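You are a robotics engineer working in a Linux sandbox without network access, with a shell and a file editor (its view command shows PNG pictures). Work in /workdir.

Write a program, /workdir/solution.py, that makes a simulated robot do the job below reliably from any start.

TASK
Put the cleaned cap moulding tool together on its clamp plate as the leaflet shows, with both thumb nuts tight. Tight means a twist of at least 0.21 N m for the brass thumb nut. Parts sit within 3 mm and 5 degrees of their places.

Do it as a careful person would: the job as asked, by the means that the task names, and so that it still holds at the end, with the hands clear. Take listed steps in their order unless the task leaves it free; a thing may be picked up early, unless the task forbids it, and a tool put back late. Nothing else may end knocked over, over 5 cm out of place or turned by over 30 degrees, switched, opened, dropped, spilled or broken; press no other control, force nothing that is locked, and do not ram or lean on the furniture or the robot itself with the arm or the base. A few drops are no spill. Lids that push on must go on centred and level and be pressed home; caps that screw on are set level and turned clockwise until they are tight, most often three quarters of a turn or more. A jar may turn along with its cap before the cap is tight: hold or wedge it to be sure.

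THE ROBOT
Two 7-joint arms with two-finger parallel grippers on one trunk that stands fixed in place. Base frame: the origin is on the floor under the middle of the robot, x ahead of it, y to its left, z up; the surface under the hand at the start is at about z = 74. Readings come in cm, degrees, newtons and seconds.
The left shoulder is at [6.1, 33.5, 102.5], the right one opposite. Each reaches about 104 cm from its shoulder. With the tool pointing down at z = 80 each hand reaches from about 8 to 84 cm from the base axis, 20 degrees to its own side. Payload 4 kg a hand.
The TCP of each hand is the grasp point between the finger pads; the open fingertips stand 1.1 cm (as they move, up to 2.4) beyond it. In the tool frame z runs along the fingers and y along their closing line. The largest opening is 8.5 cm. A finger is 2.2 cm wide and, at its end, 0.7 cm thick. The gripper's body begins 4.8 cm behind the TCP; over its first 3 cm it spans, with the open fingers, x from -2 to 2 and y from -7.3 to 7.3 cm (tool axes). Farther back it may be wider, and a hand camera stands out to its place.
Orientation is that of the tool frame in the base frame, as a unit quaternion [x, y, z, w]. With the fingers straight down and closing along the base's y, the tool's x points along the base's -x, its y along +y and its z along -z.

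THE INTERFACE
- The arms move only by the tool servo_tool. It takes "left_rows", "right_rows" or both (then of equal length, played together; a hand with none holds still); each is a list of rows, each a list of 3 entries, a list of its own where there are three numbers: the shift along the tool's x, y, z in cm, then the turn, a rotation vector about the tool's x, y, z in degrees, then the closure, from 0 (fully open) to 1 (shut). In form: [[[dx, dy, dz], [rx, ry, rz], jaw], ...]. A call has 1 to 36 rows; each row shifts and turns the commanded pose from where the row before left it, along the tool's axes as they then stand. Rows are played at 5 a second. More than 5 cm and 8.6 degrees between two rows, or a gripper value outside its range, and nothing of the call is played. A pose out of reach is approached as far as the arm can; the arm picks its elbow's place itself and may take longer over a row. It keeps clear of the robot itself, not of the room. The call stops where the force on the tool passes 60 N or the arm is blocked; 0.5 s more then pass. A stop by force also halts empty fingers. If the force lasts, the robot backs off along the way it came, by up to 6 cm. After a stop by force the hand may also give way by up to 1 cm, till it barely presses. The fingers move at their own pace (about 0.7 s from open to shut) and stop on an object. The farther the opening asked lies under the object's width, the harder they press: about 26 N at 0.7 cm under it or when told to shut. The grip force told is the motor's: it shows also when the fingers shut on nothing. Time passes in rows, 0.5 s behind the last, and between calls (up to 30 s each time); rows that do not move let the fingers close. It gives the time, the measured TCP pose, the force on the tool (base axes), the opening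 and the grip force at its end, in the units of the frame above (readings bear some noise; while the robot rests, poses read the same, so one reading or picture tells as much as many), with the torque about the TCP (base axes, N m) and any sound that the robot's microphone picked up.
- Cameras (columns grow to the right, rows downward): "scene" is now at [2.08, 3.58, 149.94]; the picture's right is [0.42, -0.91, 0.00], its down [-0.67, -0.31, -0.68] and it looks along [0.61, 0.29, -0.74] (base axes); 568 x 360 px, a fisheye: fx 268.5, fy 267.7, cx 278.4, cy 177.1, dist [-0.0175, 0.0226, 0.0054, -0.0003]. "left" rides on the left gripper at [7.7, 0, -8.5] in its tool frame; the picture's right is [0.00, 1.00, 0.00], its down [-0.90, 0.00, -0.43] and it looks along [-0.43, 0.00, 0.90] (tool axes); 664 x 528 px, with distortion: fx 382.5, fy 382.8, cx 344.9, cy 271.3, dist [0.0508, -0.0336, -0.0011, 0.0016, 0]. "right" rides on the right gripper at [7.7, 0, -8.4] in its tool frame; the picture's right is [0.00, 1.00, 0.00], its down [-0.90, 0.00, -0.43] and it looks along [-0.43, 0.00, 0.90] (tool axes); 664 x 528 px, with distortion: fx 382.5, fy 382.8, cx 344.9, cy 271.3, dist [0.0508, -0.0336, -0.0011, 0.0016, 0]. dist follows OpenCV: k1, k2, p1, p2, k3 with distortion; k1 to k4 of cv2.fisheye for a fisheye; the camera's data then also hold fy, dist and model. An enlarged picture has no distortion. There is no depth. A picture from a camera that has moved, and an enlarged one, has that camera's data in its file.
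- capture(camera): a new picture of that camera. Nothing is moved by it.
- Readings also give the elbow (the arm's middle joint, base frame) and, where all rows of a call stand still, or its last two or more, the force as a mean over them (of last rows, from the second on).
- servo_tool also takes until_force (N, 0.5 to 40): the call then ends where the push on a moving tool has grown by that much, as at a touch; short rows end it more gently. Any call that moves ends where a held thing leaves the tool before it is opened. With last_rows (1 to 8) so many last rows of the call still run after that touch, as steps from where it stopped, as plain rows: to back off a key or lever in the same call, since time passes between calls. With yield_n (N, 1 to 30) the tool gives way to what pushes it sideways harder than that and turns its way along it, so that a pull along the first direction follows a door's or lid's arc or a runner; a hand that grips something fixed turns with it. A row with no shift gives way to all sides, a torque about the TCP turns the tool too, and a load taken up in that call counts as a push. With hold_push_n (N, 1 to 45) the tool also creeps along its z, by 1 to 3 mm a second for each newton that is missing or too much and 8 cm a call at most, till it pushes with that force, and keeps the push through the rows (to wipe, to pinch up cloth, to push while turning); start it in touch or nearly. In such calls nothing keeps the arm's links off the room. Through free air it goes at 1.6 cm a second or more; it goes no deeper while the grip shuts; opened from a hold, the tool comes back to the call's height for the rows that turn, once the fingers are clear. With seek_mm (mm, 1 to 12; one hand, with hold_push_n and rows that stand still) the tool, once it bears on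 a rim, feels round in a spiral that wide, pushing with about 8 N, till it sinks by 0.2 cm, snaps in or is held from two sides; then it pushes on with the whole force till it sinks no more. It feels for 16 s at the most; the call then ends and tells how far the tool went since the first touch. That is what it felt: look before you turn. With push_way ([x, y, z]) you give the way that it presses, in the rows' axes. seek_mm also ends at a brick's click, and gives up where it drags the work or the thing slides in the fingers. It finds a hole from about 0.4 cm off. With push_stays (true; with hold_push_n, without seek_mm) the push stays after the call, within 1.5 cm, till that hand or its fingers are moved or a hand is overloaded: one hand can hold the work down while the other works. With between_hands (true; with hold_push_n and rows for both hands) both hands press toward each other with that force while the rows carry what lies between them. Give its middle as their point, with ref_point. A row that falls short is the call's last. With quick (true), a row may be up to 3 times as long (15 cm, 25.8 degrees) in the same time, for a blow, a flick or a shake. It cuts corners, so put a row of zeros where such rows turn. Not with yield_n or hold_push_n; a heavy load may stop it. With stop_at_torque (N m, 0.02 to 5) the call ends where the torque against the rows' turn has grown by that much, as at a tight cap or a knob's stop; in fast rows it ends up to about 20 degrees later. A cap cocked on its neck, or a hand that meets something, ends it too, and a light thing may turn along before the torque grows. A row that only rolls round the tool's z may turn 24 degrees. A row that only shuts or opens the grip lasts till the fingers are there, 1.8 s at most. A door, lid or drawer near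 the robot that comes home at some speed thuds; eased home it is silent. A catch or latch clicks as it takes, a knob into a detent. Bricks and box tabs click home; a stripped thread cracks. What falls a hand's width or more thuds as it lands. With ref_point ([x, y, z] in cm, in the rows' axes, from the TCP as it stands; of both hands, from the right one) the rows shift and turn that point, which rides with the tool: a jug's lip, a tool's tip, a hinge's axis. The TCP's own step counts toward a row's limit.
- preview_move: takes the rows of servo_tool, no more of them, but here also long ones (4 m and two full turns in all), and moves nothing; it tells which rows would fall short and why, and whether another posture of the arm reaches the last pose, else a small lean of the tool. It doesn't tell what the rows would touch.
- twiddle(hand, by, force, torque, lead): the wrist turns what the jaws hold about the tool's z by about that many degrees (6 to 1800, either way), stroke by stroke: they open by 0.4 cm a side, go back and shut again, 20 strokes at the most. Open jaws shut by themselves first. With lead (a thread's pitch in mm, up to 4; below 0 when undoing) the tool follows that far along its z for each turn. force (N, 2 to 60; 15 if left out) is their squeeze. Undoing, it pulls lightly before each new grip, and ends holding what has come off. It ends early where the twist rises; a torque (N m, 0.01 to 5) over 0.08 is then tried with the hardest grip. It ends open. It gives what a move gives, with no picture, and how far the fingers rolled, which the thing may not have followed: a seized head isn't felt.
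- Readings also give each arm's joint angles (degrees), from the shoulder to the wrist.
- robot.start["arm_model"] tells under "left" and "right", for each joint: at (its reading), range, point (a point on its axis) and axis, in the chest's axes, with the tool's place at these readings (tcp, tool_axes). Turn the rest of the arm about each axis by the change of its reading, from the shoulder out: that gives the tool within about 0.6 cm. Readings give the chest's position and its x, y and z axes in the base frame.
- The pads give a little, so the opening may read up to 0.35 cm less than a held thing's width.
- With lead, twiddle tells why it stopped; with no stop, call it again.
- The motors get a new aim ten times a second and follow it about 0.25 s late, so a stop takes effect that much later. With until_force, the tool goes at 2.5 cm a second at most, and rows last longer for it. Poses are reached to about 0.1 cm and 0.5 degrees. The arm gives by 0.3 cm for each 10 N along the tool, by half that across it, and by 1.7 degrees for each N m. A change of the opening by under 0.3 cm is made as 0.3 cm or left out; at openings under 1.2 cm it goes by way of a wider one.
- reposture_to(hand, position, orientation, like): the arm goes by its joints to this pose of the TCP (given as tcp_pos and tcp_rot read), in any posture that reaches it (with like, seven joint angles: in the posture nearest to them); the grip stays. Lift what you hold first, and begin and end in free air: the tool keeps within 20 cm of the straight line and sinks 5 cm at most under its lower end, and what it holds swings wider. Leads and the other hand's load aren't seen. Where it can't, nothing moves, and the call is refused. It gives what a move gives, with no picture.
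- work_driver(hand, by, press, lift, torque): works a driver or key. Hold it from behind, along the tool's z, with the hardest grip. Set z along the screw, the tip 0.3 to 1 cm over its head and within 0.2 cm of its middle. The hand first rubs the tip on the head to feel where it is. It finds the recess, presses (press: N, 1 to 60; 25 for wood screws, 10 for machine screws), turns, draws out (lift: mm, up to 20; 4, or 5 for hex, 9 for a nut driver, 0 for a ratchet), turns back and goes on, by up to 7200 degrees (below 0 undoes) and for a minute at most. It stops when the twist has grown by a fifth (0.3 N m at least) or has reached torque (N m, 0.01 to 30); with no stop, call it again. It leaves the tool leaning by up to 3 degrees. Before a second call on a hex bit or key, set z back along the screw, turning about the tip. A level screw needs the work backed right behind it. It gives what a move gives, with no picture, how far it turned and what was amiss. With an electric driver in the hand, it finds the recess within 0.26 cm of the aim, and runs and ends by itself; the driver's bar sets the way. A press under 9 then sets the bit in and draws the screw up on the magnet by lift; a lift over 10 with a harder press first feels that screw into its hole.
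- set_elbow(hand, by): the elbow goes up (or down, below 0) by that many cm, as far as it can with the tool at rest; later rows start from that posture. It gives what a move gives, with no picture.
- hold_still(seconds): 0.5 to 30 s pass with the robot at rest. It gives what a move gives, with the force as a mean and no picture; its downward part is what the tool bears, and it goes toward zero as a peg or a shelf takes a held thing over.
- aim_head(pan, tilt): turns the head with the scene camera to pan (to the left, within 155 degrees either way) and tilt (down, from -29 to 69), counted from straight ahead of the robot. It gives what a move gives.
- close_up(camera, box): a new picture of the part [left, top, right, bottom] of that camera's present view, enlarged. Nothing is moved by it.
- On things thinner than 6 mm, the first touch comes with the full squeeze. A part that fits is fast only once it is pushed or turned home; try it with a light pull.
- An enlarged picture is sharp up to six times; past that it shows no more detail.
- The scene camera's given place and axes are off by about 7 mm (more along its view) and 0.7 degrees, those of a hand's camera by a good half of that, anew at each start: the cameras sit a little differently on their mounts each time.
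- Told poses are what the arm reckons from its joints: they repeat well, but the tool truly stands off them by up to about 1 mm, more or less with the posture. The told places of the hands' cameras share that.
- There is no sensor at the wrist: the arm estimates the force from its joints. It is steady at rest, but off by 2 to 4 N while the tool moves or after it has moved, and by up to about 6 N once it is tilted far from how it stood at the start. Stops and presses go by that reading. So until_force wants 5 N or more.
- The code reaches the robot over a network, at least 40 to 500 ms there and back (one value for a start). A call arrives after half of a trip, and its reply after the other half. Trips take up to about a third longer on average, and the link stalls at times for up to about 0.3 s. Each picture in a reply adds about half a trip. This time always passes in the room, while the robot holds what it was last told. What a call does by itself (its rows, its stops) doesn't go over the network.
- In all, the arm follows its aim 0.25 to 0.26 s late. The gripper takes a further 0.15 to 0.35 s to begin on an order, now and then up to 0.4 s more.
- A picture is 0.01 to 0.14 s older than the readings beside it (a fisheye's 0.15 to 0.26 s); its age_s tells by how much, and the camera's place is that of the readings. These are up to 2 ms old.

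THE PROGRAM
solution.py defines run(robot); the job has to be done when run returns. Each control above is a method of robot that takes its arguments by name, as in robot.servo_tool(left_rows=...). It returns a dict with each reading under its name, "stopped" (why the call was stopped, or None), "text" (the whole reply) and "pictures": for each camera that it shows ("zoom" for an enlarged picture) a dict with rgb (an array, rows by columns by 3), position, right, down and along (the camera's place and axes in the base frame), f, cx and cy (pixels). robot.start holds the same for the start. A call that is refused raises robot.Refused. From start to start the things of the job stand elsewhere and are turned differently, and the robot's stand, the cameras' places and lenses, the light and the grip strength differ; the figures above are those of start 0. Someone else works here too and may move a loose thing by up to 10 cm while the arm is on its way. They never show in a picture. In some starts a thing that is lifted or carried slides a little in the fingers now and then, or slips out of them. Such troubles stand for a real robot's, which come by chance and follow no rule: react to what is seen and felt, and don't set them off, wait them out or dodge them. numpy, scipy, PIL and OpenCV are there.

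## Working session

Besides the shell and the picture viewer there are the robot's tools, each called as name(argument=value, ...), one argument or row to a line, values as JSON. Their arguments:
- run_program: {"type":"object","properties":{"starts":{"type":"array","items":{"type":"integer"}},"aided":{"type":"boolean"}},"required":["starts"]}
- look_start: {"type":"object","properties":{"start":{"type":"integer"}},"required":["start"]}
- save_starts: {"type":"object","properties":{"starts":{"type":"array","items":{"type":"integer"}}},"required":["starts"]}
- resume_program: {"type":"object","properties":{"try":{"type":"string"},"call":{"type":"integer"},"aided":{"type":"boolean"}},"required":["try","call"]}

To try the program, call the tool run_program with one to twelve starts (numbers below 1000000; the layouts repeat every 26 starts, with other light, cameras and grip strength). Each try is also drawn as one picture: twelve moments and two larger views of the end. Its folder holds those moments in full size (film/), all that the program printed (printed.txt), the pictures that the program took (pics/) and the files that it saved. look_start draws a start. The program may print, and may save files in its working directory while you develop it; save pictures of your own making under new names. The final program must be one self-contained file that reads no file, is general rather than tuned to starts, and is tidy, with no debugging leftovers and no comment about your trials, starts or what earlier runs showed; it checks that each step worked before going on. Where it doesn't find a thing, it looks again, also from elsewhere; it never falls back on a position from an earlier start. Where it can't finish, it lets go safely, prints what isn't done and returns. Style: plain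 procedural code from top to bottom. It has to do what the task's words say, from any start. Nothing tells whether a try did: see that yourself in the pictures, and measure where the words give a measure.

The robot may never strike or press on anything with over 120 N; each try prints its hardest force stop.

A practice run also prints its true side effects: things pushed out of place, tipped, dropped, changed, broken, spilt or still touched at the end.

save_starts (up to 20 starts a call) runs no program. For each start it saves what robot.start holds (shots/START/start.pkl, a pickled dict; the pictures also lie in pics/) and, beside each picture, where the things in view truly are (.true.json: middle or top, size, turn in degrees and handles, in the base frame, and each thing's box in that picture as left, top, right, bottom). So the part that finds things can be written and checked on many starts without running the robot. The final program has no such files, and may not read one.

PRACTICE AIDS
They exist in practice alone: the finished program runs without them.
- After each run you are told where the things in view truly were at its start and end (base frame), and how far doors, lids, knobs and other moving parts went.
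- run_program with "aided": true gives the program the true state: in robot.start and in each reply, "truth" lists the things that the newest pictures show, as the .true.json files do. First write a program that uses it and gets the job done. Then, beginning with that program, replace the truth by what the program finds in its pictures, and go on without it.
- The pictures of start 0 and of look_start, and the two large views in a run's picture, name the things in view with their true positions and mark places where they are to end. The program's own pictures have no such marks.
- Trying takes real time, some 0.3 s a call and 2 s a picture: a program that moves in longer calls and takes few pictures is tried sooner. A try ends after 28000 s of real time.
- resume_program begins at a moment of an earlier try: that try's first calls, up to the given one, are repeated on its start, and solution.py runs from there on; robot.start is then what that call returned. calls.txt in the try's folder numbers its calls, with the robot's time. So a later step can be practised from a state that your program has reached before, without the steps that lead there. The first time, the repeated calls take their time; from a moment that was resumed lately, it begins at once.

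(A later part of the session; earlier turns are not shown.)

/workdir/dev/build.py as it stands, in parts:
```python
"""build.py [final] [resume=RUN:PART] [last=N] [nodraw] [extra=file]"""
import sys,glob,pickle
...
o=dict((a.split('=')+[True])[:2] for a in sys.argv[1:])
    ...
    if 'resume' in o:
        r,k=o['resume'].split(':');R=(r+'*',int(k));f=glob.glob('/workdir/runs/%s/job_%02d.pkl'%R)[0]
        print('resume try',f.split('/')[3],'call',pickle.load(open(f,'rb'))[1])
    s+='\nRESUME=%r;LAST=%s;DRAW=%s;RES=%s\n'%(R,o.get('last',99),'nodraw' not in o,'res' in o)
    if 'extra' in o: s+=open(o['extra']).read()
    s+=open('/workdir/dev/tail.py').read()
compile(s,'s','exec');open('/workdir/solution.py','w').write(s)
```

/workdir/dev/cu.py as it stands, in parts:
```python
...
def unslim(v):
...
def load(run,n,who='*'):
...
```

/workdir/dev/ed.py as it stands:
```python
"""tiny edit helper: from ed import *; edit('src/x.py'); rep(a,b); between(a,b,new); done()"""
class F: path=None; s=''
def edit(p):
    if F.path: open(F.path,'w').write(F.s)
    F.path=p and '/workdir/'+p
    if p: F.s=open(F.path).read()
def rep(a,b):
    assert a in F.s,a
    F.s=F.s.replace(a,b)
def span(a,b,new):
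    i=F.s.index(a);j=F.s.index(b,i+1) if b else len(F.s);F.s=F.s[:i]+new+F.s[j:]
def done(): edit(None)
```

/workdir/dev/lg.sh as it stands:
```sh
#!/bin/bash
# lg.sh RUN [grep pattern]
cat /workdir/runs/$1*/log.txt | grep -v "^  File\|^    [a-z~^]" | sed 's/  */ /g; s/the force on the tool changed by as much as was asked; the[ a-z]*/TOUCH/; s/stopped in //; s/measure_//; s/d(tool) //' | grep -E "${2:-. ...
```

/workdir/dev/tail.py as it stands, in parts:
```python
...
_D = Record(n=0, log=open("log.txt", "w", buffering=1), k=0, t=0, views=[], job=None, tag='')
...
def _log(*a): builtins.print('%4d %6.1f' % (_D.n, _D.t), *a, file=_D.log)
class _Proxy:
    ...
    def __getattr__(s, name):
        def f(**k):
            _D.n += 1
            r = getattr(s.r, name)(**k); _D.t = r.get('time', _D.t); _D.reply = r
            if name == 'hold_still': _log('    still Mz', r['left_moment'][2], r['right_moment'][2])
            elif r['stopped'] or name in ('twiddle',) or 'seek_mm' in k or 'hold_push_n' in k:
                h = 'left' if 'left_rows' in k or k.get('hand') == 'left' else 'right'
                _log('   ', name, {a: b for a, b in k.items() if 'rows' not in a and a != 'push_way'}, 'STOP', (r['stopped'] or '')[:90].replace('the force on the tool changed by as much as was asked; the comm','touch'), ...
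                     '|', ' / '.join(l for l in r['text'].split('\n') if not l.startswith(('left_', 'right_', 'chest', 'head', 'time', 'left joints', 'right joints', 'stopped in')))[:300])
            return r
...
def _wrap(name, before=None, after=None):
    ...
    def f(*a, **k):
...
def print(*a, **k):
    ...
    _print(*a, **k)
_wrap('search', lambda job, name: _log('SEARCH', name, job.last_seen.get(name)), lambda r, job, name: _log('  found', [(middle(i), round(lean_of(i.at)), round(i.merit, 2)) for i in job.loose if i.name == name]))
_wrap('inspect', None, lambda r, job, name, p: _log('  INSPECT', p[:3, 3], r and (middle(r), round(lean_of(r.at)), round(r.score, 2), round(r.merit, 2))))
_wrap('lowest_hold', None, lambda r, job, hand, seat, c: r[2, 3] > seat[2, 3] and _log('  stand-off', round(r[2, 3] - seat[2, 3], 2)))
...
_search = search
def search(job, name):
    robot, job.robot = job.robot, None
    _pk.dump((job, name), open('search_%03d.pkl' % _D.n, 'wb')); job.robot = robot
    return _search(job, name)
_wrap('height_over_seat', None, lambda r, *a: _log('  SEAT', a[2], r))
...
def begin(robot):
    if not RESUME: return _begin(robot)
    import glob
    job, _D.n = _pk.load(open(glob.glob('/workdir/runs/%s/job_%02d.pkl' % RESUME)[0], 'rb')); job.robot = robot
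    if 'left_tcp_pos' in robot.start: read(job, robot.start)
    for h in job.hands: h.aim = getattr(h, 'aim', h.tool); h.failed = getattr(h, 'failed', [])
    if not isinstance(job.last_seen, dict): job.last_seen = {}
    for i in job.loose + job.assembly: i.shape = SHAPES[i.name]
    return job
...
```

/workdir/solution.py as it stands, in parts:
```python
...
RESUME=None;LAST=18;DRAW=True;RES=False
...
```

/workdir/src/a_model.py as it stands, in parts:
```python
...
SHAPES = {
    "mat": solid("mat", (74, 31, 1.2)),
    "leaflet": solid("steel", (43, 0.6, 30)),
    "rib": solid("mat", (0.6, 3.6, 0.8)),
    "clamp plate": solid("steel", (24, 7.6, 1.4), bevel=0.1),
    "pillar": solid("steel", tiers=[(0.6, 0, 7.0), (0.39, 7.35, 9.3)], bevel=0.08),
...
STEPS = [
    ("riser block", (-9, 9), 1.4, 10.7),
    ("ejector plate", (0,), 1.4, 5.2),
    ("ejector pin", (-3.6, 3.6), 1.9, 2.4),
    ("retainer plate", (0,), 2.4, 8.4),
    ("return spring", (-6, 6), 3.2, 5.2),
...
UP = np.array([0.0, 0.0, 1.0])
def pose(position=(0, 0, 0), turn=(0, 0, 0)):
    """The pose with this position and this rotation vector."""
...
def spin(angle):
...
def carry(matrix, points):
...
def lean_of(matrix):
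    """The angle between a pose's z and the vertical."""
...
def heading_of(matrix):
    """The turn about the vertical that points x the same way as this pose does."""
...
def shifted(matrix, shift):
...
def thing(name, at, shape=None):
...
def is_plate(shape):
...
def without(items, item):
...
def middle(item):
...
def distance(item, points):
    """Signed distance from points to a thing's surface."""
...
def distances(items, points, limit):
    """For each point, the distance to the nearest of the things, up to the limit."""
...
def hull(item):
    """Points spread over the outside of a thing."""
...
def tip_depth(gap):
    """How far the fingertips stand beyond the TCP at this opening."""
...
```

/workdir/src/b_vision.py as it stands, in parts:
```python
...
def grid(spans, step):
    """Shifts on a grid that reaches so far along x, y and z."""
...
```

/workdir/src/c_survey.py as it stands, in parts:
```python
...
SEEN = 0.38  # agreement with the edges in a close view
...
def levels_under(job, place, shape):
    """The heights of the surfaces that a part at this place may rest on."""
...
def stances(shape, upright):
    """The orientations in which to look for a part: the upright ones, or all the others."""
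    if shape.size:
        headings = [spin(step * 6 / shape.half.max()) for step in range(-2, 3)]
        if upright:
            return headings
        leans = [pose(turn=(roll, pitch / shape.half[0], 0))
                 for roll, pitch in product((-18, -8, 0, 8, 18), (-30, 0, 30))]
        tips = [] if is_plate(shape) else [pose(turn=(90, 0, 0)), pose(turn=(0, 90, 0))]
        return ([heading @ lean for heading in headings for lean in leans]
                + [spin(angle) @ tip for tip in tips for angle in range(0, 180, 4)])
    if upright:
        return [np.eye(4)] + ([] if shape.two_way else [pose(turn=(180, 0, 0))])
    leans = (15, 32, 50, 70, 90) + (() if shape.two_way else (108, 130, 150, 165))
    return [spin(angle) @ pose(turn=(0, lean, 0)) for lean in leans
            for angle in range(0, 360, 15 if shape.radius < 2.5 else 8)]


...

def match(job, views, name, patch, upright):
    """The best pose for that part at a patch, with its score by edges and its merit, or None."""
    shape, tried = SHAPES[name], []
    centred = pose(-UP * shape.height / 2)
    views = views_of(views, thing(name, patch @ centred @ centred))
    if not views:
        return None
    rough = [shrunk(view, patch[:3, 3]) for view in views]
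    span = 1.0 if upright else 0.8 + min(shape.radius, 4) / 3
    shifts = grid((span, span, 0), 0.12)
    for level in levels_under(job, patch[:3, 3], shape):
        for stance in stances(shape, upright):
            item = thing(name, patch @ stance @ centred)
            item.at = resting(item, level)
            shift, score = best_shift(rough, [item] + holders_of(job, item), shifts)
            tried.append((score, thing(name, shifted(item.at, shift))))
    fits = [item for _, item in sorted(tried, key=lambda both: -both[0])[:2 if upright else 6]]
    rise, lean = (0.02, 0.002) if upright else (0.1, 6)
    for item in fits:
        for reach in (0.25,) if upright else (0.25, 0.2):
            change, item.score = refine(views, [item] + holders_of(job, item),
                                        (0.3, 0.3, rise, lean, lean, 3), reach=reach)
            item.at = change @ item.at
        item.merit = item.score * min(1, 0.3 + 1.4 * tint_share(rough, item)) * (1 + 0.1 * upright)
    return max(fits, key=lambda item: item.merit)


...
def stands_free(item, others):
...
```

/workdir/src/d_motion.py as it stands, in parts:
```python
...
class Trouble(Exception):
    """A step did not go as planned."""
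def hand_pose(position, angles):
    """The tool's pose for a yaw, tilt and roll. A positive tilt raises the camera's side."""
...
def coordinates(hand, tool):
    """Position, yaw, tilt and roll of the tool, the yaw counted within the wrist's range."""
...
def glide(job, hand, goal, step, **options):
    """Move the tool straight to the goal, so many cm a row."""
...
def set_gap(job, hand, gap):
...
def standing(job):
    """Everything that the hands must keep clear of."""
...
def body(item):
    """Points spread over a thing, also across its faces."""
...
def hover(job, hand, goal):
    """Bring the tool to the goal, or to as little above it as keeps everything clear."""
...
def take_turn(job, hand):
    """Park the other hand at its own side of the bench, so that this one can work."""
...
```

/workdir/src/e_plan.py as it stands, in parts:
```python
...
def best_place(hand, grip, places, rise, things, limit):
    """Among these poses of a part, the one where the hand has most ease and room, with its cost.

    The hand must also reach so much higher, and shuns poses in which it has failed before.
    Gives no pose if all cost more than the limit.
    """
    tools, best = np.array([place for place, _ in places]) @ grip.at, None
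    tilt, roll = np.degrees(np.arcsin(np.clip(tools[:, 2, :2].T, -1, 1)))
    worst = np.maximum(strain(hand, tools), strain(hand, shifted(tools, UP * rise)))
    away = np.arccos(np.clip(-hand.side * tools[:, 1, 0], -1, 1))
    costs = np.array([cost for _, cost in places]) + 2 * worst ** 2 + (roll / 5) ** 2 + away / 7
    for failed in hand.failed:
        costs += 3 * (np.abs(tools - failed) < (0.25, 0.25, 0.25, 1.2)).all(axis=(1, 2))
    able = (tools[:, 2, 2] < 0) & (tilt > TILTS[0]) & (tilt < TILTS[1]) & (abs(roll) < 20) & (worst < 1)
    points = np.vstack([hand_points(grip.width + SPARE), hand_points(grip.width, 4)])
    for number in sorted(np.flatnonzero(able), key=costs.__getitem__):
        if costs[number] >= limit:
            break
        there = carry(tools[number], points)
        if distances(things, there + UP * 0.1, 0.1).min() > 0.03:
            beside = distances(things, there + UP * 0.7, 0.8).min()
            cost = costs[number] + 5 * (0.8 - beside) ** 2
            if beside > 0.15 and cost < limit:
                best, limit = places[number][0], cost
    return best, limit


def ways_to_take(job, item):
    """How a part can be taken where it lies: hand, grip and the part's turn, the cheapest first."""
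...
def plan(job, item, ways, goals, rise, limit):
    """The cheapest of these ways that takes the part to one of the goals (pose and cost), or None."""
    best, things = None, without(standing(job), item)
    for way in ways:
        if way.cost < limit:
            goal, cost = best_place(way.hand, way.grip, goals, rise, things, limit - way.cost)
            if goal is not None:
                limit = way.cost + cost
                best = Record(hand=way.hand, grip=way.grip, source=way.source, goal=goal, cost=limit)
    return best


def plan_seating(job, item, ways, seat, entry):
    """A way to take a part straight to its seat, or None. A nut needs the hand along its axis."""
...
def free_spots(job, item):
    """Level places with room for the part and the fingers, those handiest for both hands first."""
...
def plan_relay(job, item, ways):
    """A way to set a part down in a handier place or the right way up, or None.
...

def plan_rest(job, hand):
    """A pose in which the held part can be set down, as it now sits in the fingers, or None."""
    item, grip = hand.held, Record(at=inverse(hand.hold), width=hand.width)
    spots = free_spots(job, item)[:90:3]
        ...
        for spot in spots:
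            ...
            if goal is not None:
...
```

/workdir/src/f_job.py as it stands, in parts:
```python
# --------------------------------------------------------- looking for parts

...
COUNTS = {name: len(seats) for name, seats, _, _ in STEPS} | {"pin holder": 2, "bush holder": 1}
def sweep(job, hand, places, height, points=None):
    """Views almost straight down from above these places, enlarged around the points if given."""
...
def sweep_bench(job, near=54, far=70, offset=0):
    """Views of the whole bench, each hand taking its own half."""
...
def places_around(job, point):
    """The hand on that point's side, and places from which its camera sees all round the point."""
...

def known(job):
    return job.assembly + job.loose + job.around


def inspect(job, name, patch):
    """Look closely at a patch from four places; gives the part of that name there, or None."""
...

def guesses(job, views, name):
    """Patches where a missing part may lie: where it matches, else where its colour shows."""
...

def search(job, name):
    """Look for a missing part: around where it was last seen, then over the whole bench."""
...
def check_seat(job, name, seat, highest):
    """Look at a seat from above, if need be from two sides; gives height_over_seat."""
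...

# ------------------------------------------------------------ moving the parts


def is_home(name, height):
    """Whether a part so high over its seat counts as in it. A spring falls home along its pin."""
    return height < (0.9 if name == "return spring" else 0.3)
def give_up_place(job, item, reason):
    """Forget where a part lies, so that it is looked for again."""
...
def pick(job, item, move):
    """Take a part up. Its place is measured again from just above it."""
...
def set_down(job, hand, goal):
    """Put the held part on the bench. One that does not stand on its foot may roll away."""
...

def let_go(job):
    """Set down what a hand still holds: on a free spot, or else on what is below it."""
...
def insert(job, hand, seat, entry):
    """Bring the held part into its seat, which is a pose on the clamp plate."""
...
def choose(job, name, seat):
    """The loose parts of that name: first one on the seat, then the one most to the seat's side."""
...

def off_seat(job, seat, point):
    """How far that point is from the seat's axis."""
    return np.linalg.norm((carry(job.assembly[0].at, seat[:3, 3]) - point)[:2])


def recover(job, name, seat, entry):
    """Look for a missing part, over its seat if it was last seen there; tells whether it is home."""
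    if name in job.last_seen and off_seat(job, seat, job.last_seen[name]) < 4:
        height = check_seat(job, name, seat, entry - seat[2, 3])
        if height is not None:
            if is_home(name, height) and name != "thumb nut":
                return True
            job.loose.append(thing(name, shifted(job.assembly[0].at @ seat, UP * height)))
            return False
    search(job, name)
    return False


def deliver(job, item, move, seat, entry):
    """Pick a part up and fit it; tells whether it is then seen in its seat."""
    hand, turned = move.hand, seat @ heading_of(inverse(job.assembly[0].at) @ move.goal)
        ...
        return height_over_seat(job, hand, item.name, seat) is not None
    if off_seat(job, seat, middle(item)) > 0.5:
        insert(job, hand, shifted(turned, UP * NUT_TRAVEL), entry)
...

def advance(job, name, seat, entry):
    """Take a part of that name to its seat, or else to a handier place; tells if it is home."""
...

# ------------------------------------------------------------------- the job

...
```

View /tmp/a.png

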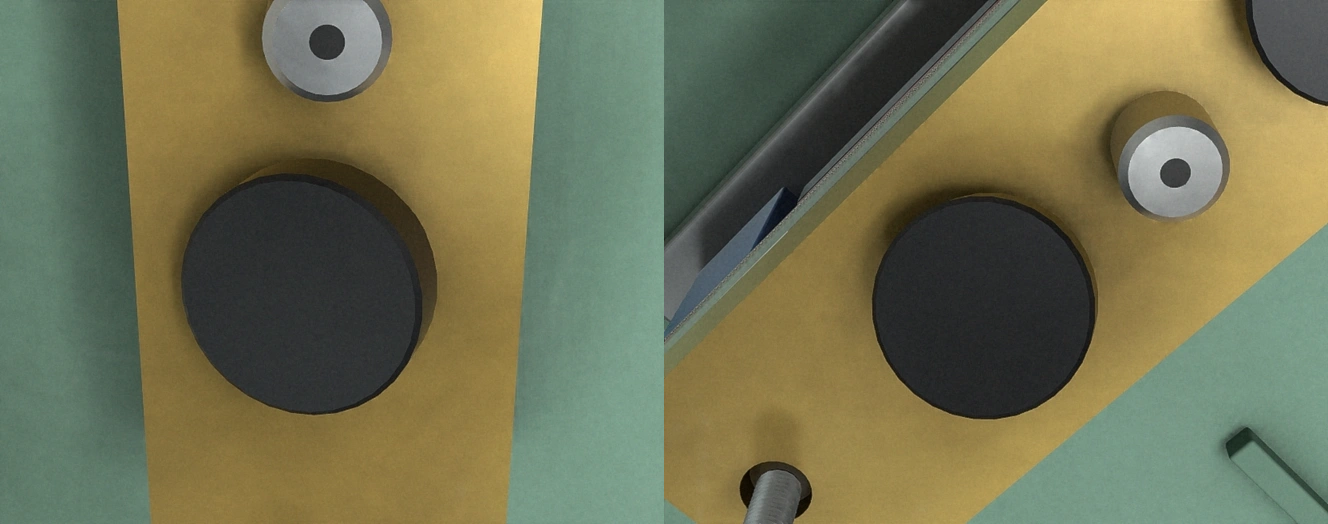

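```bash
cd /workdir; cp -r src /tmp/src_bak_018; cat > /tmp/e.py <<'EOF'
import sys; sys.path.insert(0,'/workdir/dev')
from ed import *
edit('src/c_survey.py')
rep('''        tips = [] if is_plate(shape) else [pose(turn=(90, 0, 0)), pose(turn=(0, 90, 0))]
''','''        tips = [] if is_plate(shape) else [np.eye(4), pose(turn=(90, 0, 0)), pose(turn=(0, 90, 0))]
''')
rep('''def match(job, views, name, patch, upright):
    """The best pose for that part at a patch, with its score by edges and its merit, or None."""''',
'''def match(job, views, name, patch, upright, levels=()):
    """The best pose for that part at a patch, with its score by edges and its merit, or None.

    Its lowest point is sought at the levels given, or else on the surfaces that are there.
    """''')
rep("    for level in levels_under(job, patch[:3, 3], shape):","    for level in levels or levels_under(job, patch[:3, 3], shape):")
rep('''            tried.append((score, thing(name, shifted(item.at, shift))))
    fits = [item for''','''            sunk = distance(job.mat, middle(item)[None] + shift)[0] < -0.2
            tried.append((score - sunk, thing(name, shifted(item.at, shift))))
    fits = [item for''')
edit('src/e_plan.py')
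rep("2 * worst ** 2 + (roll / 5) ** 2 + away / 7","2 * worst ** 2 + abs(roll) / 4 + away / 7")
rep("(abs(roll) < 20)","(abs(roll) < 35)")
rep('''def plan_rest(job, hand):''','''def plan_press(job, item):
    """The hand and its pose for setting the shut fingertips on a part's middle, or None."""
    best, limit, things = None, 14, without(standing(job), item)
    for hand, tilt in product(job.hands, (0, -20, 20, 40)):
        grip = Record(at=hand_pose((0, 0, 0), (0, tilt, 0)) @ pose(-UP * tip_depth(0)), width=0)
        places = [(pose(middle(item) + UP * 0.4) @ spin(angle), abs(tilt) / 10)
                  for angle in range(0, 360, 15)]
        place, limit = best_place(hand, grip, places, 5, things, limit)
        if place is not None:
            best = hand, place @ grip.at
    return best


def plan_drag(job, item):
    """A short clear way along which to draw a part to where it can be gripped, or None."""
    start, outline, things = item.at, body(item) + UP * 0.2, without(standing(job), item)
    now = min(0, distances(things, outline, 0.1).min())
    for length, angle in product((3, 6, 10, 14), range(0, 360, 30)):
        shift = carry(heading_of(start) @ spin(angle), (length, 0, 0))
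        lane = np.vstack([outline + part * shift for part in np.linspace(0, 1, 3 * length)])
        inside = cv2.pointPolygonTest(job.bench, (middle(item) + shift)[:2].tolist(), True)
        if inside > 6 and distances(things, lane, 0.1).min() > now - 0.05:
            item.at = shifted(start, shift)
            move = plan_relay(job, item, ways_to_take(job, item))
            item.at = start
            if move:
                return shift * (1 + 1 / length)
    return None


def plan_rest(job, hand):''')
edit('src/f_job.py')
span('def inspect(','def guesses(','''def inspect(job, name, patch, levels=()):
    """Look closely at a patch from four places; gives the part of that name there, or None."""
    corners = patch[:3, 3] + grid((1, 1, 0), 1) * (SHAPES[name].radius + 1.5)
    views = sweep(job, *places_around(job, patch[:3, 3]), patch[2, 3] - job.table + 22, corners)
    fits = [match(job, views, name, patch, upright, levels) for upright in (True, False)]
    fits = [item for item in fits if item and item.score > SEEN and stands_free(item, known(job))]
    return max(fits, key=lambda item: item.merit, default=None)


''')
span('def search(','# ------------------------------------------------',
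'''def search(job, name, seat, entry):
    """Look for a missing part: around where it was last seen, then over the whole bench.

    Gives the part or None. One that was let go near its seat may also be stuck in it askew.
    """
    sweeps = [lambda: sweep_bench(job, 50, 66, 7), lambda: sweep_bench(job, 36, 58, 14)]
    if name in job.last_seen:
        sweeps.insert(0, lambda: sweep(job, *places_around(job, job.last_seen[name]), 27))
    views, tried = [], []
    for number, more in enumerate(sweeps):
        views += more()
        places = [(patch, ()) for patch in guesses(job, views, name)]
        if number == 1 and left_at_seat(job, name, seat):
            home = job.assembly[0].at @ seat
            levels = home[2, 3] + np.arange(0, min(entry - seat[2, 3], 2) + 0.3, 0.4)
            places.insert(0, (shifted(home, UP * (SHAPES[name].height + 0.5)), levels.tolist()))
        for patch, levels in places:
            if levels or all(np.linalg.norm(patch[:2, 3] - other[:2, 3]) > 1 for other in tried):
                tried.append(patch)
                item = inspect(job, name, patch, levels)
                if item:
                    return item
    return None


''')
rep('''def known(job):
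''','''def off_seat(job, seat, point):
    """How far that point is from the seat's axis."""
    return np.linalg.norm((carry(job.assembly[0].at, seat[:3, 3]) - point)[:2])


def left_at_seat(job, name, seat):
    return name in job.last_seen and off_seat(job, seat, job.last_seen[name]) < 4


def known(job):
''')
rep('''def let_go(job):''','''def drag(job, item):
    """Draw a part that has no room for the fingers into the open, pressing lightly on its top."""
    press, shift = plan_press(job, item), plan_drag(job, item)
    if press is None or shift is None:
        give_up_place(job, item, f"no grip was found for the {item.name}")
    hand, goal = press
    take_turn(job, hand)
    set_gap(job, hand, 0)
    hover(job, hand, goal)
    if glide(job, hand, goal @ pose(0.3 * UP), 0.15, until_force=6):
        glide(job, hand, shifted(hand.aim, shift), 0.5, hold_push_n=DRAG_PUSH,
              push_way=(-hand.tool[2, :3]).tolist())
        item.at = shifted(item.at, shift)
    glide(job, hand, shifted(hand.aim, 3 * UP), 1.0)
    give_up_place(job, item, f"the {item.name} had to be drawn into the open")


def let_go(job):''')
rep('''# ------------------------------------------------------------ moving the parts

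''','''# ------------------------------------------------------------ moving the parts

DRAG_PUSH = 15  # N

''')
span('''def off_seat(job, seat, point):
    """How far that point is from the seat's axis."""
    return np.linalg.norm((carry(job.assembly[0].at, seat[:3, 3]) - point)[:2])


def recover(''','def deliver(','''def recover(job, name, seat, entry):
    """Look for a missing part, over its seat if it was last seen there; tells whether it is home."""
    highest = entry - seat[2, 3]
    height = check_seat(job, name, seat, highest) if left_at_seat(job, name, seat) else None
    if height is None:
        item = search(job, name, seat, entry)
    elif is_home(name, height) and name != "thumb nut":
        return True
    else:
        item = thing(name, shifted(job.assembly[0].at @ seat, UP * height))
    job.loose += [item] if item else []
    return False


''')
rep("    if off_seat(job, seat, middle(item)) > 0.5:","    if off_seat(job, seat, middle(item)) > 0.5 or lean_of(item.at) > 4:")
span('def advance(','# ------------------------------------------------------------------- the job','''def advance(job, parts, seat, entry):
    """Take one of these parts to its seat, or else to a handier place; tells if it is home."""
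    for item in parts:
        ways = ways_to_take(job, item)
        move = plan_seating(job, item, ways, seat, entry)
        if move:
            return deliver(job, item, move, seat, entry)
        move = plan_relay(job, item, ways)
        if move:
            pick(job, item, move)
            set_down(job, move.hand, move.goal)
            return False
    drag(job, parts[0])
    return False


def fit_part(job, name, seat, entry):
    """Bring one part of that name into its seat, trying again after mishaps."""
    vain_searches = 0
    for _ in range(14):
        try:
            let_go(job)
            missing = sum(item.name == name for item in job.loose + job.assembly) < COUNTS[name]
            home = missing and recover(job, name, seat, entry)
            parts = choose(job, name, seat)
            if home or (parts and advance(job, parts, seat, entry)):
                job.assembly.append(thing(name, job.assembly[0].at @ seat))
                return
            vain_searches += not parts
        except (Trouble, job.robot.Refused) as trouble:
            print(f"Trying again: {trouble}.")
        if vain_searches == 2:
            raise Trouble(f"the {name} was not found")
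    raise Trouble(f"the {name} could not be fitted")


''')
edit('dev/tail.py')
rep("_wrap('search', lambda job, name: _log('SEARCH', name, job.last_seen.get(name)), lambda r, job, name: _log('  found', [(middle(i), round(lean_of(i.at)), round(i.merit, 2)) for i in job.loose if i.name == name]))",
    "_wrap('search', lambda job, name, *a: _log('SEARCH', name, job.last_seen.get(name)), lambda r, job, name, *a: _log('  found', r and [(middle(r), round(lean_of(r.at)), round(r.merit, 2))]))\n_wrap('plan_drag', None, lambda r, job, i: _log('DRAG', i.name, middle(i), r))")
rep("lambda r, job, name, p: _log('  INSPECT'","lambda r, job, name, p, *a: _log('  INSPECT'")
rep("def search(job, name):","def search(job, name, *a):")
rep("return _search(job, name)","return _search(job, name, *a)")
rep("    job, _D.n = _pk.load(open(glob.glob('/workdir/runs/%s/job_%02d.pkl' % RESUME)[0], 'rb')); job.robot = robot",
"""    if len(RESUME) == 2: job, _D.n = _pk.load(open(glob.glob('/workdir/runs/%s/job_%02d.pkl' % RESUME)[0], 'rb'))
    else: job, _D.n = _pk.load(open(glob.glob('/workdir/runs/%s/search_%03d.pkl' % RESUME[::2])[0], 'rb'))[0], RESUME[2]
    job.robot = robot""")
edit('dev/build.py')
rep("""        r,k=o['resume'].split(':');R=(r+'*',int(k));f=glob.glob('/workdir/runs/%s/job_%02d.pkl'%R)[0]
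        print('resume try',f.split('/')[3],'call',pickle.load(open(f,'rb'))[1])""","""        r,k,*c=o['resume'].split(':');R=(r+'*',int(k));f=glob.glob('/workdir/runs/%s/job_%02d.pkl'%R)[0]
        print('resume try',f.split('/')[3],'call',c or pickle.load(open(f,'rb'))[1]);R+=tuple(map(int,c))""")
rep('[resume=RUN:PART]','[resume=RUN:PART[:SEARCHCALL]]')
done()
EOF
python /tmp/e.py; grep -n "def off_seat" src/*.py; ls runs/018_start10/search_* runs/018_start13/search_* runs/018_start9/search_* | tr '\n' ' '; bash dev/lg.sh 018_start10 "== part|SEARCH" | tail -11 | head -4;  bash dev/lg.sh 018_start13 "== part|SEARCH" | head -7
```

```text
src/f_job.py:65:def off_seat(job, seat, point):
runs/018_start10/search_120.pkl runs/018_start10/search_141.pkl runs/018_start10/search_159.pkl runs/018_start10/search_177.pkl runs/018_start10/search_195.pkl runs/018_start10/search_213.pkl runs/018_start10/search_231.pkl runs/018_start10/search_249.pkl runs/018_start10/search_267.pkl runs/018_start13/search_051.pkl runs/018_start13/search_094.pkl runs/018_start13/search_112.pkl runs/018_start13/search_130.pkl runs/018_start13/search_148.pkl runs/018_start13/search_166.pkl runs/018_start13/search_184.pkl runs/018_start13/search_202.pkl runs/018_start13/search_220.pkl runs/018_start13/search_238.pkl runs/018_start9/search_099.pkl runs/018_start9/search_1071.pkl runs/018_start9/search_1184.pkl runs/018_start9/search_1288.pkl runs/018_start9/search_134.pkl runs/018_start9/search_1401.pkl runs/018_start9/search_155.pkl runs/018_start9/search_181.pkl runs/018_start9/search_209.pkl runs/018_start9/search_231.pkl runs/018_start9/search_322.pkl runs/018_start9/search_389.pkl runs/018_start9/search_426.pkl runs/018_start9/search_482.pkl runs/018_start9/search_542.pkl runs/018_start9/search_646.pkl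 runs/018_start9/search_759.pkl runs/018_start9/search_863.pkl runs/018_start9/search_967.pkl  97 191.2 == part 5 ejector pin 3.6 cpu 32
 111 214.6 == part 6 retainer plate 0.0 cpu 35
 120 233.1 SEARCH retainer plate [55.2 2.96 85.51]
 141 290.5 SEARCH retainer plate [54.9 2.95 76.17]
 36 44.8 == part 1 riser block -9.0 cpu 50
 48 96.4 == part 2 riser block 9.0 cpu 59
 51 110.3 SEARCH riser block [52.91 5.33 77.1 ]
 85 196.7 == part 3 ejector plate 0.0 cpu 102
 94 217.9 SEARCH ejector plate [54.53 1.62 81. ]
 112 266.4 SEARCH ejector plate [55.88 -1.45 76.59]
 130 325.0 SEARCH ejector plate [55.88 -1.46 76.66]
```

```bash
cd /workdir; ls runs/018_start13/sweep_* runs/018_start10/sweep_* | head -30 | tr '\n' ' '; cat > dev/tp3.py <<'EOF'
import sys; sys.path.insert(0,'/workdir/dev')
from cu import *
def state(run,n):
    job,name=pickle.load(open(glob.glob('/workdir/runs/%s*/search_%03d.pkl'%(run,n))[0],'rb'));return job,name
def sw(run,n): return [unslim(v) for v in pickle.load(open(glob.glob('/workdir/runs/%s*/sweep_%03d.pkl'%(run,n))[0],'rb'))]
def seat_of(name,x=None):
    for n,s,l,e in STEPS:
        if n==name: return pose((s[0] if x is None else x,0,l)),e
def plans(job,item):
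    t=time.time();ways=ways_to_take(job,item);seat,e=seat_of(item.name)
    m=plan_seating(job,item,ways,seat,e);print('ways',len(ways),[round(w.cost,1) for w in ways[:3]],'seat',m and m.cost)
    if not m:
        m=plan_relay(job,item,ways);print('relay',m and (m.cost,m.hand.name,coordinates(m.hand,item.at@m.source@m.grip.at),m.goal[:3,3]))
    if not m:
        p=plan_press(job,item);print('press',p and (p[0].name,coordinates(*p)),'drag',plan_drag(job,item))
    print('%.0fs'%(time.time()-t))
if __name__=='__main__':
    for run,n,s,at in (('018_start10',159,159,(57.1,-1.3,76)),('018_start13',130,130,(55.9,-1.4,77))):
        job,name=state(run,n);V=sw(run,s)
        item=max([match(job,V,name,pose(at,(0,0,90)),u) for u in (True,False)],key=lambda i:i.merit)
        print(name,middle(item),lean_of(item.at),item.merit);job.loose.append(item);plans(job,item)
    job,name=state('018_start9',542);V=[load('018_start9',n,'height_over_seat')[0] for n in (540,542)]
    seat,e=seat_of(name,3.6);home=job.assembly[0].at@seat;t=time.time()
    levels=(home[2,3]+np.arange(0,min(e-seat[2,3],2)+0.3,0.4)).tolist()
    for u in (True,False):
        item=match(job,V,name,shifted(home,UP*(SHAPES[name].height+.5)),u,levels);print(middle(item),lean_of(item.at),item.score,item.merit,distances(known(job),hull(item),1).min(),time.time()-t)
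    job.loose.append(item);plans(job,item)
EOF
OMP_NUM_THREADS=1 python dev/tp3.py
```

```text
runs/018_start10/sweep_018.pkl runs/018_start10/sweep_036.pkl runs/018_start10/sweep_129.pkl runs/018_start10/sweep_138.pkl runs/018_start10/sweep_150.pkl runs/018_start10/sweep_159.pkl runs/018_start10/sweep_168.pkl runs/018_start10/sweep_177.pkl runs/018_start10/sweep_186.pkl runs/018_start10/sweep_195.pkl runs/018_start10/sweep_204.pkl runs/018_start10/sweep_213.pkl runs/018_start10/sweep_222.pkl runs/018_start10/sweep_231.pkl runs/018_start10/sweep_240.pkl runs/018_start10/sweep_249.pkl runs/018_start10/sweep_258.pkl runs/018_start10/sweep_267.pkl runs/018_start10/sweep_276.pkl runs/018_start10/sweep_285.pkl runs/018_start13/sweep_018.pkl runs/018_start13/sweep_036.pkl runs/018_start13/sweep_061.pkl runs/018_start13/sweep_070.pkl runs/018_start13/sweep_103.pkl runs/018_start13/sweep_112.pkl runs/018_start13/sweep_121.pkl runs/018_start13/sweep_130.pkl runs/018_start13/sweep_139.pkl runs/018_start13/sweep_148.pkl retainer plate [57.14 -1.3  75.55] 2.1632676668865267e-05 0.9943668067455292
ways 0 [] seat None
relay None
press ('left', array([ 57.14,  -1.3 ,  78.46, 120.  ,  -0.  ,   0.  ])) drag None
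8s
ejector plate [55.87 -1.46 76.66] 24.034325092741515 0.8626742959022522
ways 0 [] seat None
relay None
press ('right', array([ 55.87,  -1.46,  79.57, -90.  ,  -0.  ,   0.  ])) drag None
12s
[64.5   6.39 84.91] 0.019048980376941967 0.3850361108779907 0.4235397219657898 -0.2561523914337158 0.4042973518371582
[64.23  6.56 84.76] 17.639978878694194 0.700291097164154 0.700291097164154 -0.01819455623626709 10.639906406402588
ways 66 [np.float64(4.1), np.float64(4.6), np.float64(4.8)] seat 6.702381534317446
5s
```

```bash
cd /workdir; cat > /tmp/t.py <<'EOF'
import sys; sys.path.insert(0,'/workdir/dev')
from tp3 import *
for run,n,s,at in (('018_start10',159,159,(57.1,-1.3,76)),('018_start13',130,130,(55.9,-1.4,77))):
    job,name=state(run,n);V=sw(run,s)
    item=max([match(job,V,name,pose(at,(0,0,90)),u) for u in (True,False)],key=lambda i:i.merit);job.loose.append(item)
    print([(i.name,middle(i)[:2].round(0).tolist()) for i in job.loose+job.around if np.linalg.norm(middle(i)[:2]-at[:2])<22])
    start, outline, things = item.at, body(item) + UP * 0.2, without(standing(job), item)
    now = min(0, distances(things, outline, 0.1).min());print('now',now,'spots',len(free_spots(job,item)))
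    for length, angle in product((3, 6, 10, 14), range(0, 360, 30)):
        shift = carry(heading_of(start) @ spin(angle), (length, 0, 0))
        lane = np.vstack([outline + part * shift for part in np.linspace(0, 1, 3 * length)])
        d=distances(things, lane, 0.1).min()
        if d>now-.05:
            item.at=shifted(start,shift);w=ways_to_take(job,item);m=plan_seating(job,item,w,*seat_of(name));item.at=start
            print(shift,d,[round(x.cost,1) for x in w[:2]],m and m.cost)
EOF
OMP_NUM_THREADS=1 python /tmp/t.py; python - <<'EOF'
import sys; sys.path.insert(0,'/workdir/dev')
from tp3 import *
cv2.imwrite('/tmp/a.png',np.hstack([sw('018_start10',150)[0].rgb,sw('018_start13',121)[0].rgb])[...,::-1])
EOF
```

```text
[('thumb nut', [50.0, -15.0]), ('stripper ring', [69.0, -19.0]), ('return spring', [75.0, 1.0]), ('core insert', [61.0, -19.0]), ('core insert', [65.0, -14.0]), ('sprue bush', [71.0, -1.0]), ('retainer plate', [57.0, -1.0]), ('rib', [52.0, -2.0]), ('rib', [52.0, 8.0]), ('bush holder', [60.0, -15.0])]
now 0 spots 75
[-0.06  3.    0.  ] 0.1 [] None
[ 0.06 -3.    0.  ] 0.1 [] None
[-0.13  6.    0.  ] 0.1 [] None
[-0.21 10.    0.  ] 0.1 [] None
[-0.29 14.    0.  ] 0.1 [] None
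[('retainer plate', [52.0, -7.0]), ('core plate', [63.0, 19.0]), ('core insert', [74.0, 3.0]), ('ejector plate', [56.0, -1.0]), ('rib', [52.0, -12.0]), ('rib', [52.0, -2.0]), ('rib', [54.0, 14.0]), ('rib', [63.0, 13.0])]
now 0 spots 75
[-0.01  3.    0.  ] 0.1 [] None
[ 0.01 -3.    0.  ] 0.1 [] None
[ 1.51 -2.59  0.  ] 0.1 [] None
[1.49 2.61 0.  ] 0.1 [] None
[-0.03  6.    0.  ] 0.1 [] None
[ 0.03 -6.    0.  ] 0.1 [] None
[-0.05 10.    0.  ] 0.1 [] None
[  0.05 -10.     0.  ] 0.1 [] None
[-0.07 14.    0.  ] 0.1 [] None
[  0.07 -14.     0.  ] 0.1 [] None
```

View /tmp/a.png

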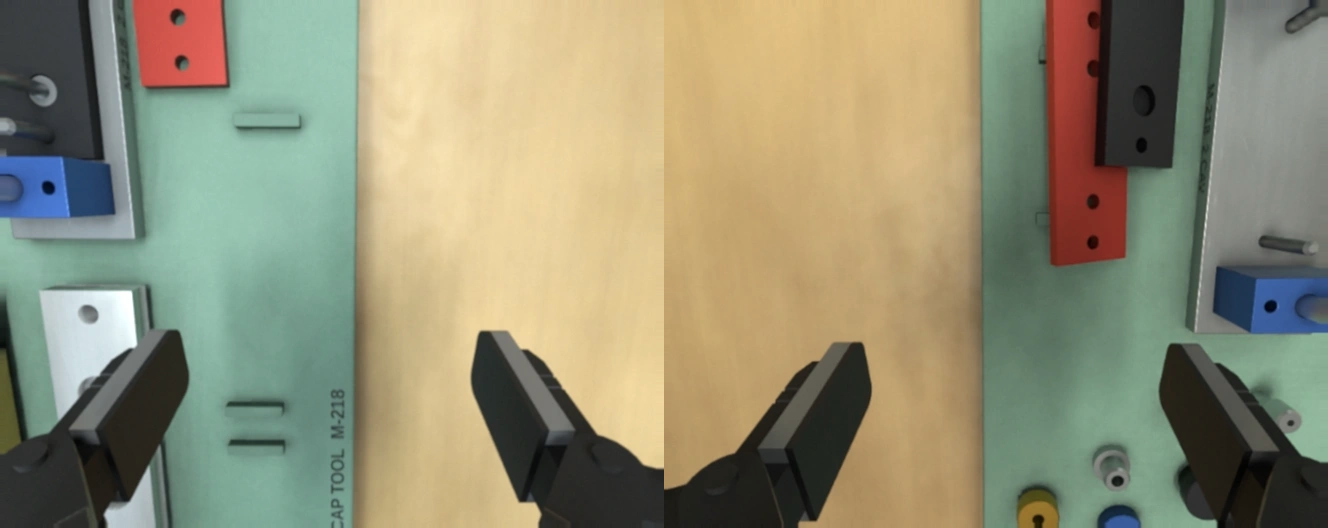

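```bash
cd /workdir; cat > /tmp/e.py <<'EOF'
import sys; sys.path.insert(0,'/workdir/dev')
from ed import *
edit('src/e_plan.py')
span('def plan_drag(','def plan_rest(','''def plan_drag(job, item, seat, entry):
    """A clear way along which to draw a part into the open, if possible to where it can be gripped.

    Small things that would be brushed on the way only count against it.
    """
    start, outline, things = item.at, body(item) + UP * 0.2, without(standing(job), item)
    firm = [other for other in things if other.shape.size or other.name == "cloth"] + job.assembly
    now, shifts = min(0, distances(things, outline, 0.1).min()) - 0.05, []
    for length, angle in product((3, 6, 10, 14), range(0, 360, 30)):
        shift = carry(heading_of(start) @ spin(angle), (length, 0, 0))
        lane = np.vstack([outline + part * shift for part in np.linspace(0, 1, 3 * length)])
        end = middle(item) + shift
        if (cv2.pointPolygonTest(job.bench, end[:2].tolist(), True) > 6
                and distances(firm, lane, 0.1).min() > now):
            brushes, room = distances(things, lane, 0.1).min() < now, distances(things[2:], end[None], 7)
            shifts.append((length / 5 + 2 * brushes - room[0] + end[0] / 10, shift))
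    shifts = [shift for _, shift in sorted(shifts, key=lambda both: both[0])[:12]]
    for shift in shifts:
        item.at = shifted(start, shift)
        move, item.at = plan_move(job, item, seat, entry), start
        if move:
            return shift
    return shifts[0] if shifts else None


''')
rep('''def plan_press(''','''def plan_move(job, item, seat, entry):
    """A way to take a part to its seat, or else to a handier place, or None."""
    ways = ways_to_take(job, item)
    move = plan_seating(job, item, ways, seat, entry)
    if move:
        move.seats = True
    return move or plan_relay(job, item, ways)


def plan_press(''')
rep("best = Record(hand=way.hand, grip=way.grip, source=way.source, goal=goal, cost=limit)","best = Record(hand=way.hand, grip=way.grip, source=way.source, goal=goal,\n                              cost=limit, seats=False)")
edit('src/f_job.py')
span('''        ways = ways_to_take(job, item)
        move = plan_seating''','''        if move:
            pick(job, item, move)''','''        move = plan_move(job, item, seat, entry)
        if move and move.seats:
            return deliver(job, item, move, seat, entry)
''')
rep("drag(job, parts[0])","drag(job, parts[0], seat, entry)")
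rep("def drag(job, item):","def drag(job, item, seat, entry):")
rep("plan_press(job, item), plan_drag(job, item)","plan_press(job, item), plan_drag(job, item, seat, entry)")
edit('dev/tail.py')
rep("lambda r, job, i: _log('DRAG'","lambda r, job, i, *a: _log('DRAG'")
edit('dev/tp3.py')
rep("plan_drag(job,item)","plan_drag(job,item,seat,e)")
done()
EOF
python /tmp/e.py; OMP_NUM_THREADS=1 python dev/tp3.py | head -10; python dev/build.py resume=018_start10:6:159 last=6
```

```text
retainer plate [57.14 -1.3  75.55] 2.1632676668865267e-05 0.9943668067455292
ways 0 [] seat None
relay None
press ('left', array([ 57.14,  -1.3 ,  78.46, 120.  ,  -0.  ,   0.  ])) drag [  0.21 -10.     0.  ]
8s
ejector plate [55.87 -1.46 76.66] 24.034325092741515 0.8626742959022522
ways 0 [] seat None
relay None
press ('right', array([ 55.87,  -1.46,  79.57, -90.  ,  -0.  ,   0.  ])) drag [-0.03  6.    0.  ]
13s
resume try 018_start10 call ['159']
```

resume_program(
  try="018_start10",
  call=159,
)

```text
start 10: the program ran to its end; ended at 980 s after 309 calls; force stops 0; side effects: none; picture: runs/019_start10/film.png
truly, at the start (base frame, cm): ejector plate middle [53.7, 28.5, 76.5], turned -90.0 degrees; retainer plate middle [52.2, 3.0, 76.4], turned -90.0 degrees; core plate middle [63.2, 28.5, 76.8], turned -90.0 degrees; cavity plate middle [73.0, 28.5, 77.0], turned -90.0 degrees; riser block middle [52.2, 15.8, 77.2], turned -90.0 degrees; ejector pin middle [74.0, -19.9, 78.4], turned -90.0 degrees; return spring middle [74.9, 0.9, 76.3], turned 34.0 degrees; core insert middle [64.8, -13.8, 76.2], turned 117.0 degrees; stripper ring middle [68.6, -19.4, 75.6], turned 157.0 degrees; cavity insert middle [53.6, -25.3, 76.2], turned 7.0 degrees; riser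 block middle [52.2, -9.8, 77.2], turned -90.0 degrees; ejector pin middle [74.0, -30.7, 78.4], turned -90.0 degrees; return spring middle [73.2, -27.5, 76.3], turned -2.0 degrees; core insert middle [61.2, -18.5, 76.2], turned 83.0 degrees; stripper ring middle [76.8, -39.1, 74.4], turned 51.0 degrees; cavity insert middle [46.9, -28.9, 76.2], turned -121.0 degrees
truly, at the end (base frame, cm): ejector plate middle [64.2, 3.1, 77.1], turned -90.0 degrees; retainer plate middle [57.2, -1.3, 75.6], turned -89.0 degrees; core plate middle [63.2, 28.5, 76.8], turned -90.0 degrees; cavity plate middle [73.0, 28.5, 77.0], turned -90.0 degrees; riser block middle [64.2, 12.0, 78.6], turned -90.0 degrees; ejector pin middle [64.2, 6.7, 80.3], turned -90.0 degrees; return spring middle [74.9, 0.9, 76.3], turned 34.0 degrees; core insert middle [64.8, -13.8, 76.2], turned 117.0 degrees; cavity insert middle [53.6, -25.3, 76.2], turned 7.0 degrees; riser block middle [64.2, -6.0, 78.6], turned -90.0 degrees; ejector pin middle [64.2, -0.6, 80.3], turned -61.0 degrees; core insert middle [61.2, -18.5, 76.2], turned 83.0 degrees; cavity insert middle [46.9, -28.9, 76.2], turned -121.0 degrees; sprue bush middle [70.6, -1.3, 76.8], turned -113.0 degrees; locating ring middle [60.4, -25.3, 75.7], turned -90.0 degrees; brass thumb nut middle [50.4, -14.9, 75.9], turned 113.0 degrees
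Trying again: the retainer plate had to be drawn into the open.
Trying again: the retainer plate had to be drawn into the open.
Trying again: the retainer plate had to be drawn into the open.
Trying again: the retainer plate had to be drawn into the open.
Trying again: the retainer plate had to be drawn into the open.
Trying again: the retainer plate had to be drawn into the open.
Trying again: the retainer plate had to be drawn into the open.
Trying again: the retainer plate had to be drawn into the open.
Trying again: the retainer plate had to be drawn into the open.
Trying again: the retainer plate had to be drawn into the open.
Trying again: the retainer plate had to be drawn into the open.
Trying again: the retainer plate had to be drawn into the open.
Trying again: the retainer plate had to be drawn into the open.
Trying again: the retainer plate had to be drawn into the open.
Stopped: the retainer plate could not be fitted. Not fitted: retainer plate, return spring, return spring, core plate, core insert, core insert, stripper ring, stripper ring, cavity plate, sprue bush, cavity insert, cavity insert, locating ring, thumb nut, thumb nut.
```

```bash
cd /workdir; bash dev/lg.sh 019_start10 "" 330 | head -14; grep -n "hold_push" runs/019_start10/calls.txt | head -2 | cut -c1-400
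```

```text
 159 0.0 == part 6 retainer plate 0.0 cpu 1
 159 0.0 SEARCH retainer plate [57.14 -1.3 75.55]
 177 330.5 INSPECT [57.14 -1.31 75.58] (array([57.15, -1.3 , 75.57]), 0, 0.91, 1.0)
 177 330.5 found [(array([57.15, -1.3 , 75.57]), 0, 1.0)]
 177 330.5 DRAG retainer plate [57.15 -1.3 75.57] [ 0.23 -10. 0. ]
 181 363.7 PRINT Trying again: the retainer plate had to be drawn into the open.
 181 363.7 SEARCH retainer plate [57.15 -1.3 75.57]
 199 385.2 INSPECT [57.14 -1.31 75.54] (array([57.15, -1.29, 75.57]), 0, 0.91, 1.0)
 199 385.2 found [(array([57.15, -1.29, 75.57]), 0, 1.0)]
 199 385.2 DRAG retainer plate [57.15 -1.29 75.57] [ 0.22 -10. 0. ]
 203 413.0 PRINT Trying again: the retainer plate had to be drawn into the open.
 203 413.0 SEARCH retainer plate [57.15 -1.29 75.57]
 221 434.1 INSPECT [57.14 -1.33 75.57] (array([57.14, -1.3 , 75.54]), 0, 0.91, 1.0)
 221 434.1 found [(array([57.14, -1.3 , 75.54]), 0, 1.0)]
```

```bash
cd /workdir; cat > /tmp/e.py <<'EOF'
import sys; sys.path.insert(0,'/workdir/dev')
from ed import *
edit('src/f_job.py')
rep("goal @ pose(0.3 * UP), 0.15, until_force=6","shifted(goal, -UP), 0.2, until_force=6")
edit('dev/tail.py')
rep("            _D.n += 1\n","            _D.n += 1; _D.calls = getattr(_D, 'calls', 0) + 1\n            if _D.calls > CALLS: raise SystemExit('call budget')\n")
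edit('dev/build.py')
rep("RES=%s\\n'%(R,o.get('last',99),'nodraw' not in o,'res' in o)","RES=%s;CALLS=%s\\n'%(R,o.get('last',99),'nodraw' not in o,'res' in o,o.get('calls',9999))")
rep('[nodraw]','[calls=N] [nodraw]')
done()
EOF
python /tmp/e.py; python dev/build.py resume=018_start10:6:159 last=6 calls=62
```

```text
resume try 018_start10 call ['159']
```

resume_program(
  try="018_start10",
  call=159,
)

```text
start 10: the program ran to its end; ended at 434 s after 62 calls; force stops 0; side effects: none; picture: runs/020_start10/film.png
truly, at the start (base frame, cm): ejector plate middle [53.7, 28.5, 76.5], turned -90.0 degrees; retainer plate middle [52.2, 3.0, 76.4], turned -90.0 degrees; core plate middle [63.2, 28.5, 76.8], turned -90.0 degrees; cavity plate middle [73.0, 28.5, 77.0], turned -90.0 degrees; riser block middle [52.2, 15.8, 77.2], turned -90.0 degrees; ejector pin middle [74.0, -19.9, 78.4], turned -90.0 degrees; return spring middle [74.9, 0.9, 76.3], turned 34.0 degrees; core insert middle [64.8, -13.8, 76.2], turned 117.0 degrees; stripper ring middle [68.6, -19.4, 75.6], turned 157.0 degrees; cavity insert middle [53.6, -25.3, 76.2], turned 7.0 degrees; riser block middle [52.2, -9.8, 77.2], turned -90.0 degrees; ejector pin middle [74.0, -30.7, 78.4], turned -90.0 degrees; return spring middle [73.2, -27.5, 76.3], turned -2.0 degrees; core insert middle [61.2, -18.5, 76.2], turned 83.0 degrees; stripper ring middle [76.8, -39.1, 74.4], turned 51.0 degrees; cavity insert middle [46.9, -28.9, 76.2], turned -121.0 degrees
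truly, at the end (base frame, cm): ejector plate middle [64.2, 3.0, 77.1], turned -90.0 degrees; retainer plate middle [57.2, -1.3, 75.6], turned -89.0 degrees; core plate middle [63.2, 28.5, 76.8], turned -90.0 degrees; cavity plate middle [73.0, 28.5, 77.0], turned -90.0 degrees; riser block middle [64.2, 12.0, 78.6], turned -90.0 degrees; ejector pin middle [64.2, 6.7, 80.3], turned -90.0 degrees; return spring middle [74.9, 0.9, 76.3], turned 34.0 degrees; core insert middle [64.8, -13.8, 76.2], turned 117.0 degrees; stripper ring middle [68.6, -19.4, 75.6], turned 157.0 degrees; cavity insert middle [53.6, -25.3, 76.2], turned 7.0 degrees; riser block middle [64.2, -6.0, 78.6], turned -90.0 degrees; ejector pin middle [64.2, -0.6, 80.3], turned -61.0 degrees; core insert middle [61.2, -18.5, 76.2], turned 83.0 degrees; cavity insert middle [46.9, -28.9, 76.2], turned -121.0 degrees; sprue bush middle [70.6, -1.3, 76.8], turned -113.0 degrees; locating ring middle [60.4, -25.3, 75.7], turned -90.0 degrees
Trying again: the retainer plate had to be drawn into the open.
Trying again: the retainer plate had to be drawn into the open.
ERR SystemExit('call budget')
```

```bash
cd /workdir; bash dev/lg.sh 020_start10 "" 330 | head -24
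```

```text
 159 0.0 == part 6 retainer plate 0.0 cpu 1
 159 0.0 SEARCH retainer plate [57.14 -1.3 75.55]
 177 329.4 INSPECT [57.16 -1.32 75.55] (array([57.14, -1.3 , 75.6 ]), 0, 0.91, 1.0)
 177 329.4 found [(array([57.14, -1.3 , 75.6 ]), 0, 1.0)]
 177 329.4 DRAG retainer plate [57.14 -1.3 75.6 ] [ 0.23 -10. 0. ]
 180 349.5 servo_tool {'until_force': 6} STOP row 14 (left hand): TOUCH| F [0.4, 1.9, 0.2] M [-0.22, 0.02, 0.15] z [57.14, -1.28, 78.42] gap 0.0 | 
 181 354.3 servo_tool {'hold_push_n': 15} STOP | F [-0.8, 9.4, 9.8] M [-0.08, 0.17, 0.03] z [57.62, -10.98, 77.62] gap 0.0 | 
 182 355.7 PRINT Trying again: the retainer plate had to be drawn into the open.
 182 355.7 SEARCH retainer plate [ 57.36 -11.29 75.6 ]
 201 380.2 INSPECT [57.26 -3.71 75.54] (array([57.24, -1.44, 75.99]), 5, 0.69, 0.69)
 201 380.2 found [(array([57.24, -1.44, 75.99]), 5, 0.69)]
 201 380.2 DRAG retainer plate [57.24 -1.44 75.99] [ 0.22 -10. 0. ]
 205 408.1 servo_tool {'until_force': 6} STOP row 11 (left hand): TOUCH| F [0.5, 2.2, 0.5] M [-0.04, 0.09, 0.11] z [57.43, -1.42, 78.42] gap 0.0 | 
 206 412.9 servo_tool {'hold_push_n': 15} STOP | F [-2.2, 12.2, 12.7] M [0.01, 0.14, -0.04] z [58.0, -10.98, 77.64] gap 0.0 | 
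 207 414.3 PRINT Trying again: the retainer plate had to be drawn into the open.
 207 414.3 SEARCH retainer plate [ 57.46 -11.44 75.99]
 222 434.0 Traceback (most recent call last):
 ~~~~^^^^^^^^^^^^^^^
 ~~~~~~~^^^^^^^^^^^^^^^^^^^^^^^^
 V = _sweep(*a, **k); _pk.dump([_slim(v) for v in V], open('sweep_%03d.pkl' % _D.n, 'wb')); return V
 ~~~~^^^^^^^^^^^^^^^^^^^
 ~~~~~~~~~~~~~~~~~^^^^^^^^^^^^^^^^^^
 ^^^^^^^^^^^^^^^^^^^^^^^^^^^^^^^
SystemExit: call budget
```

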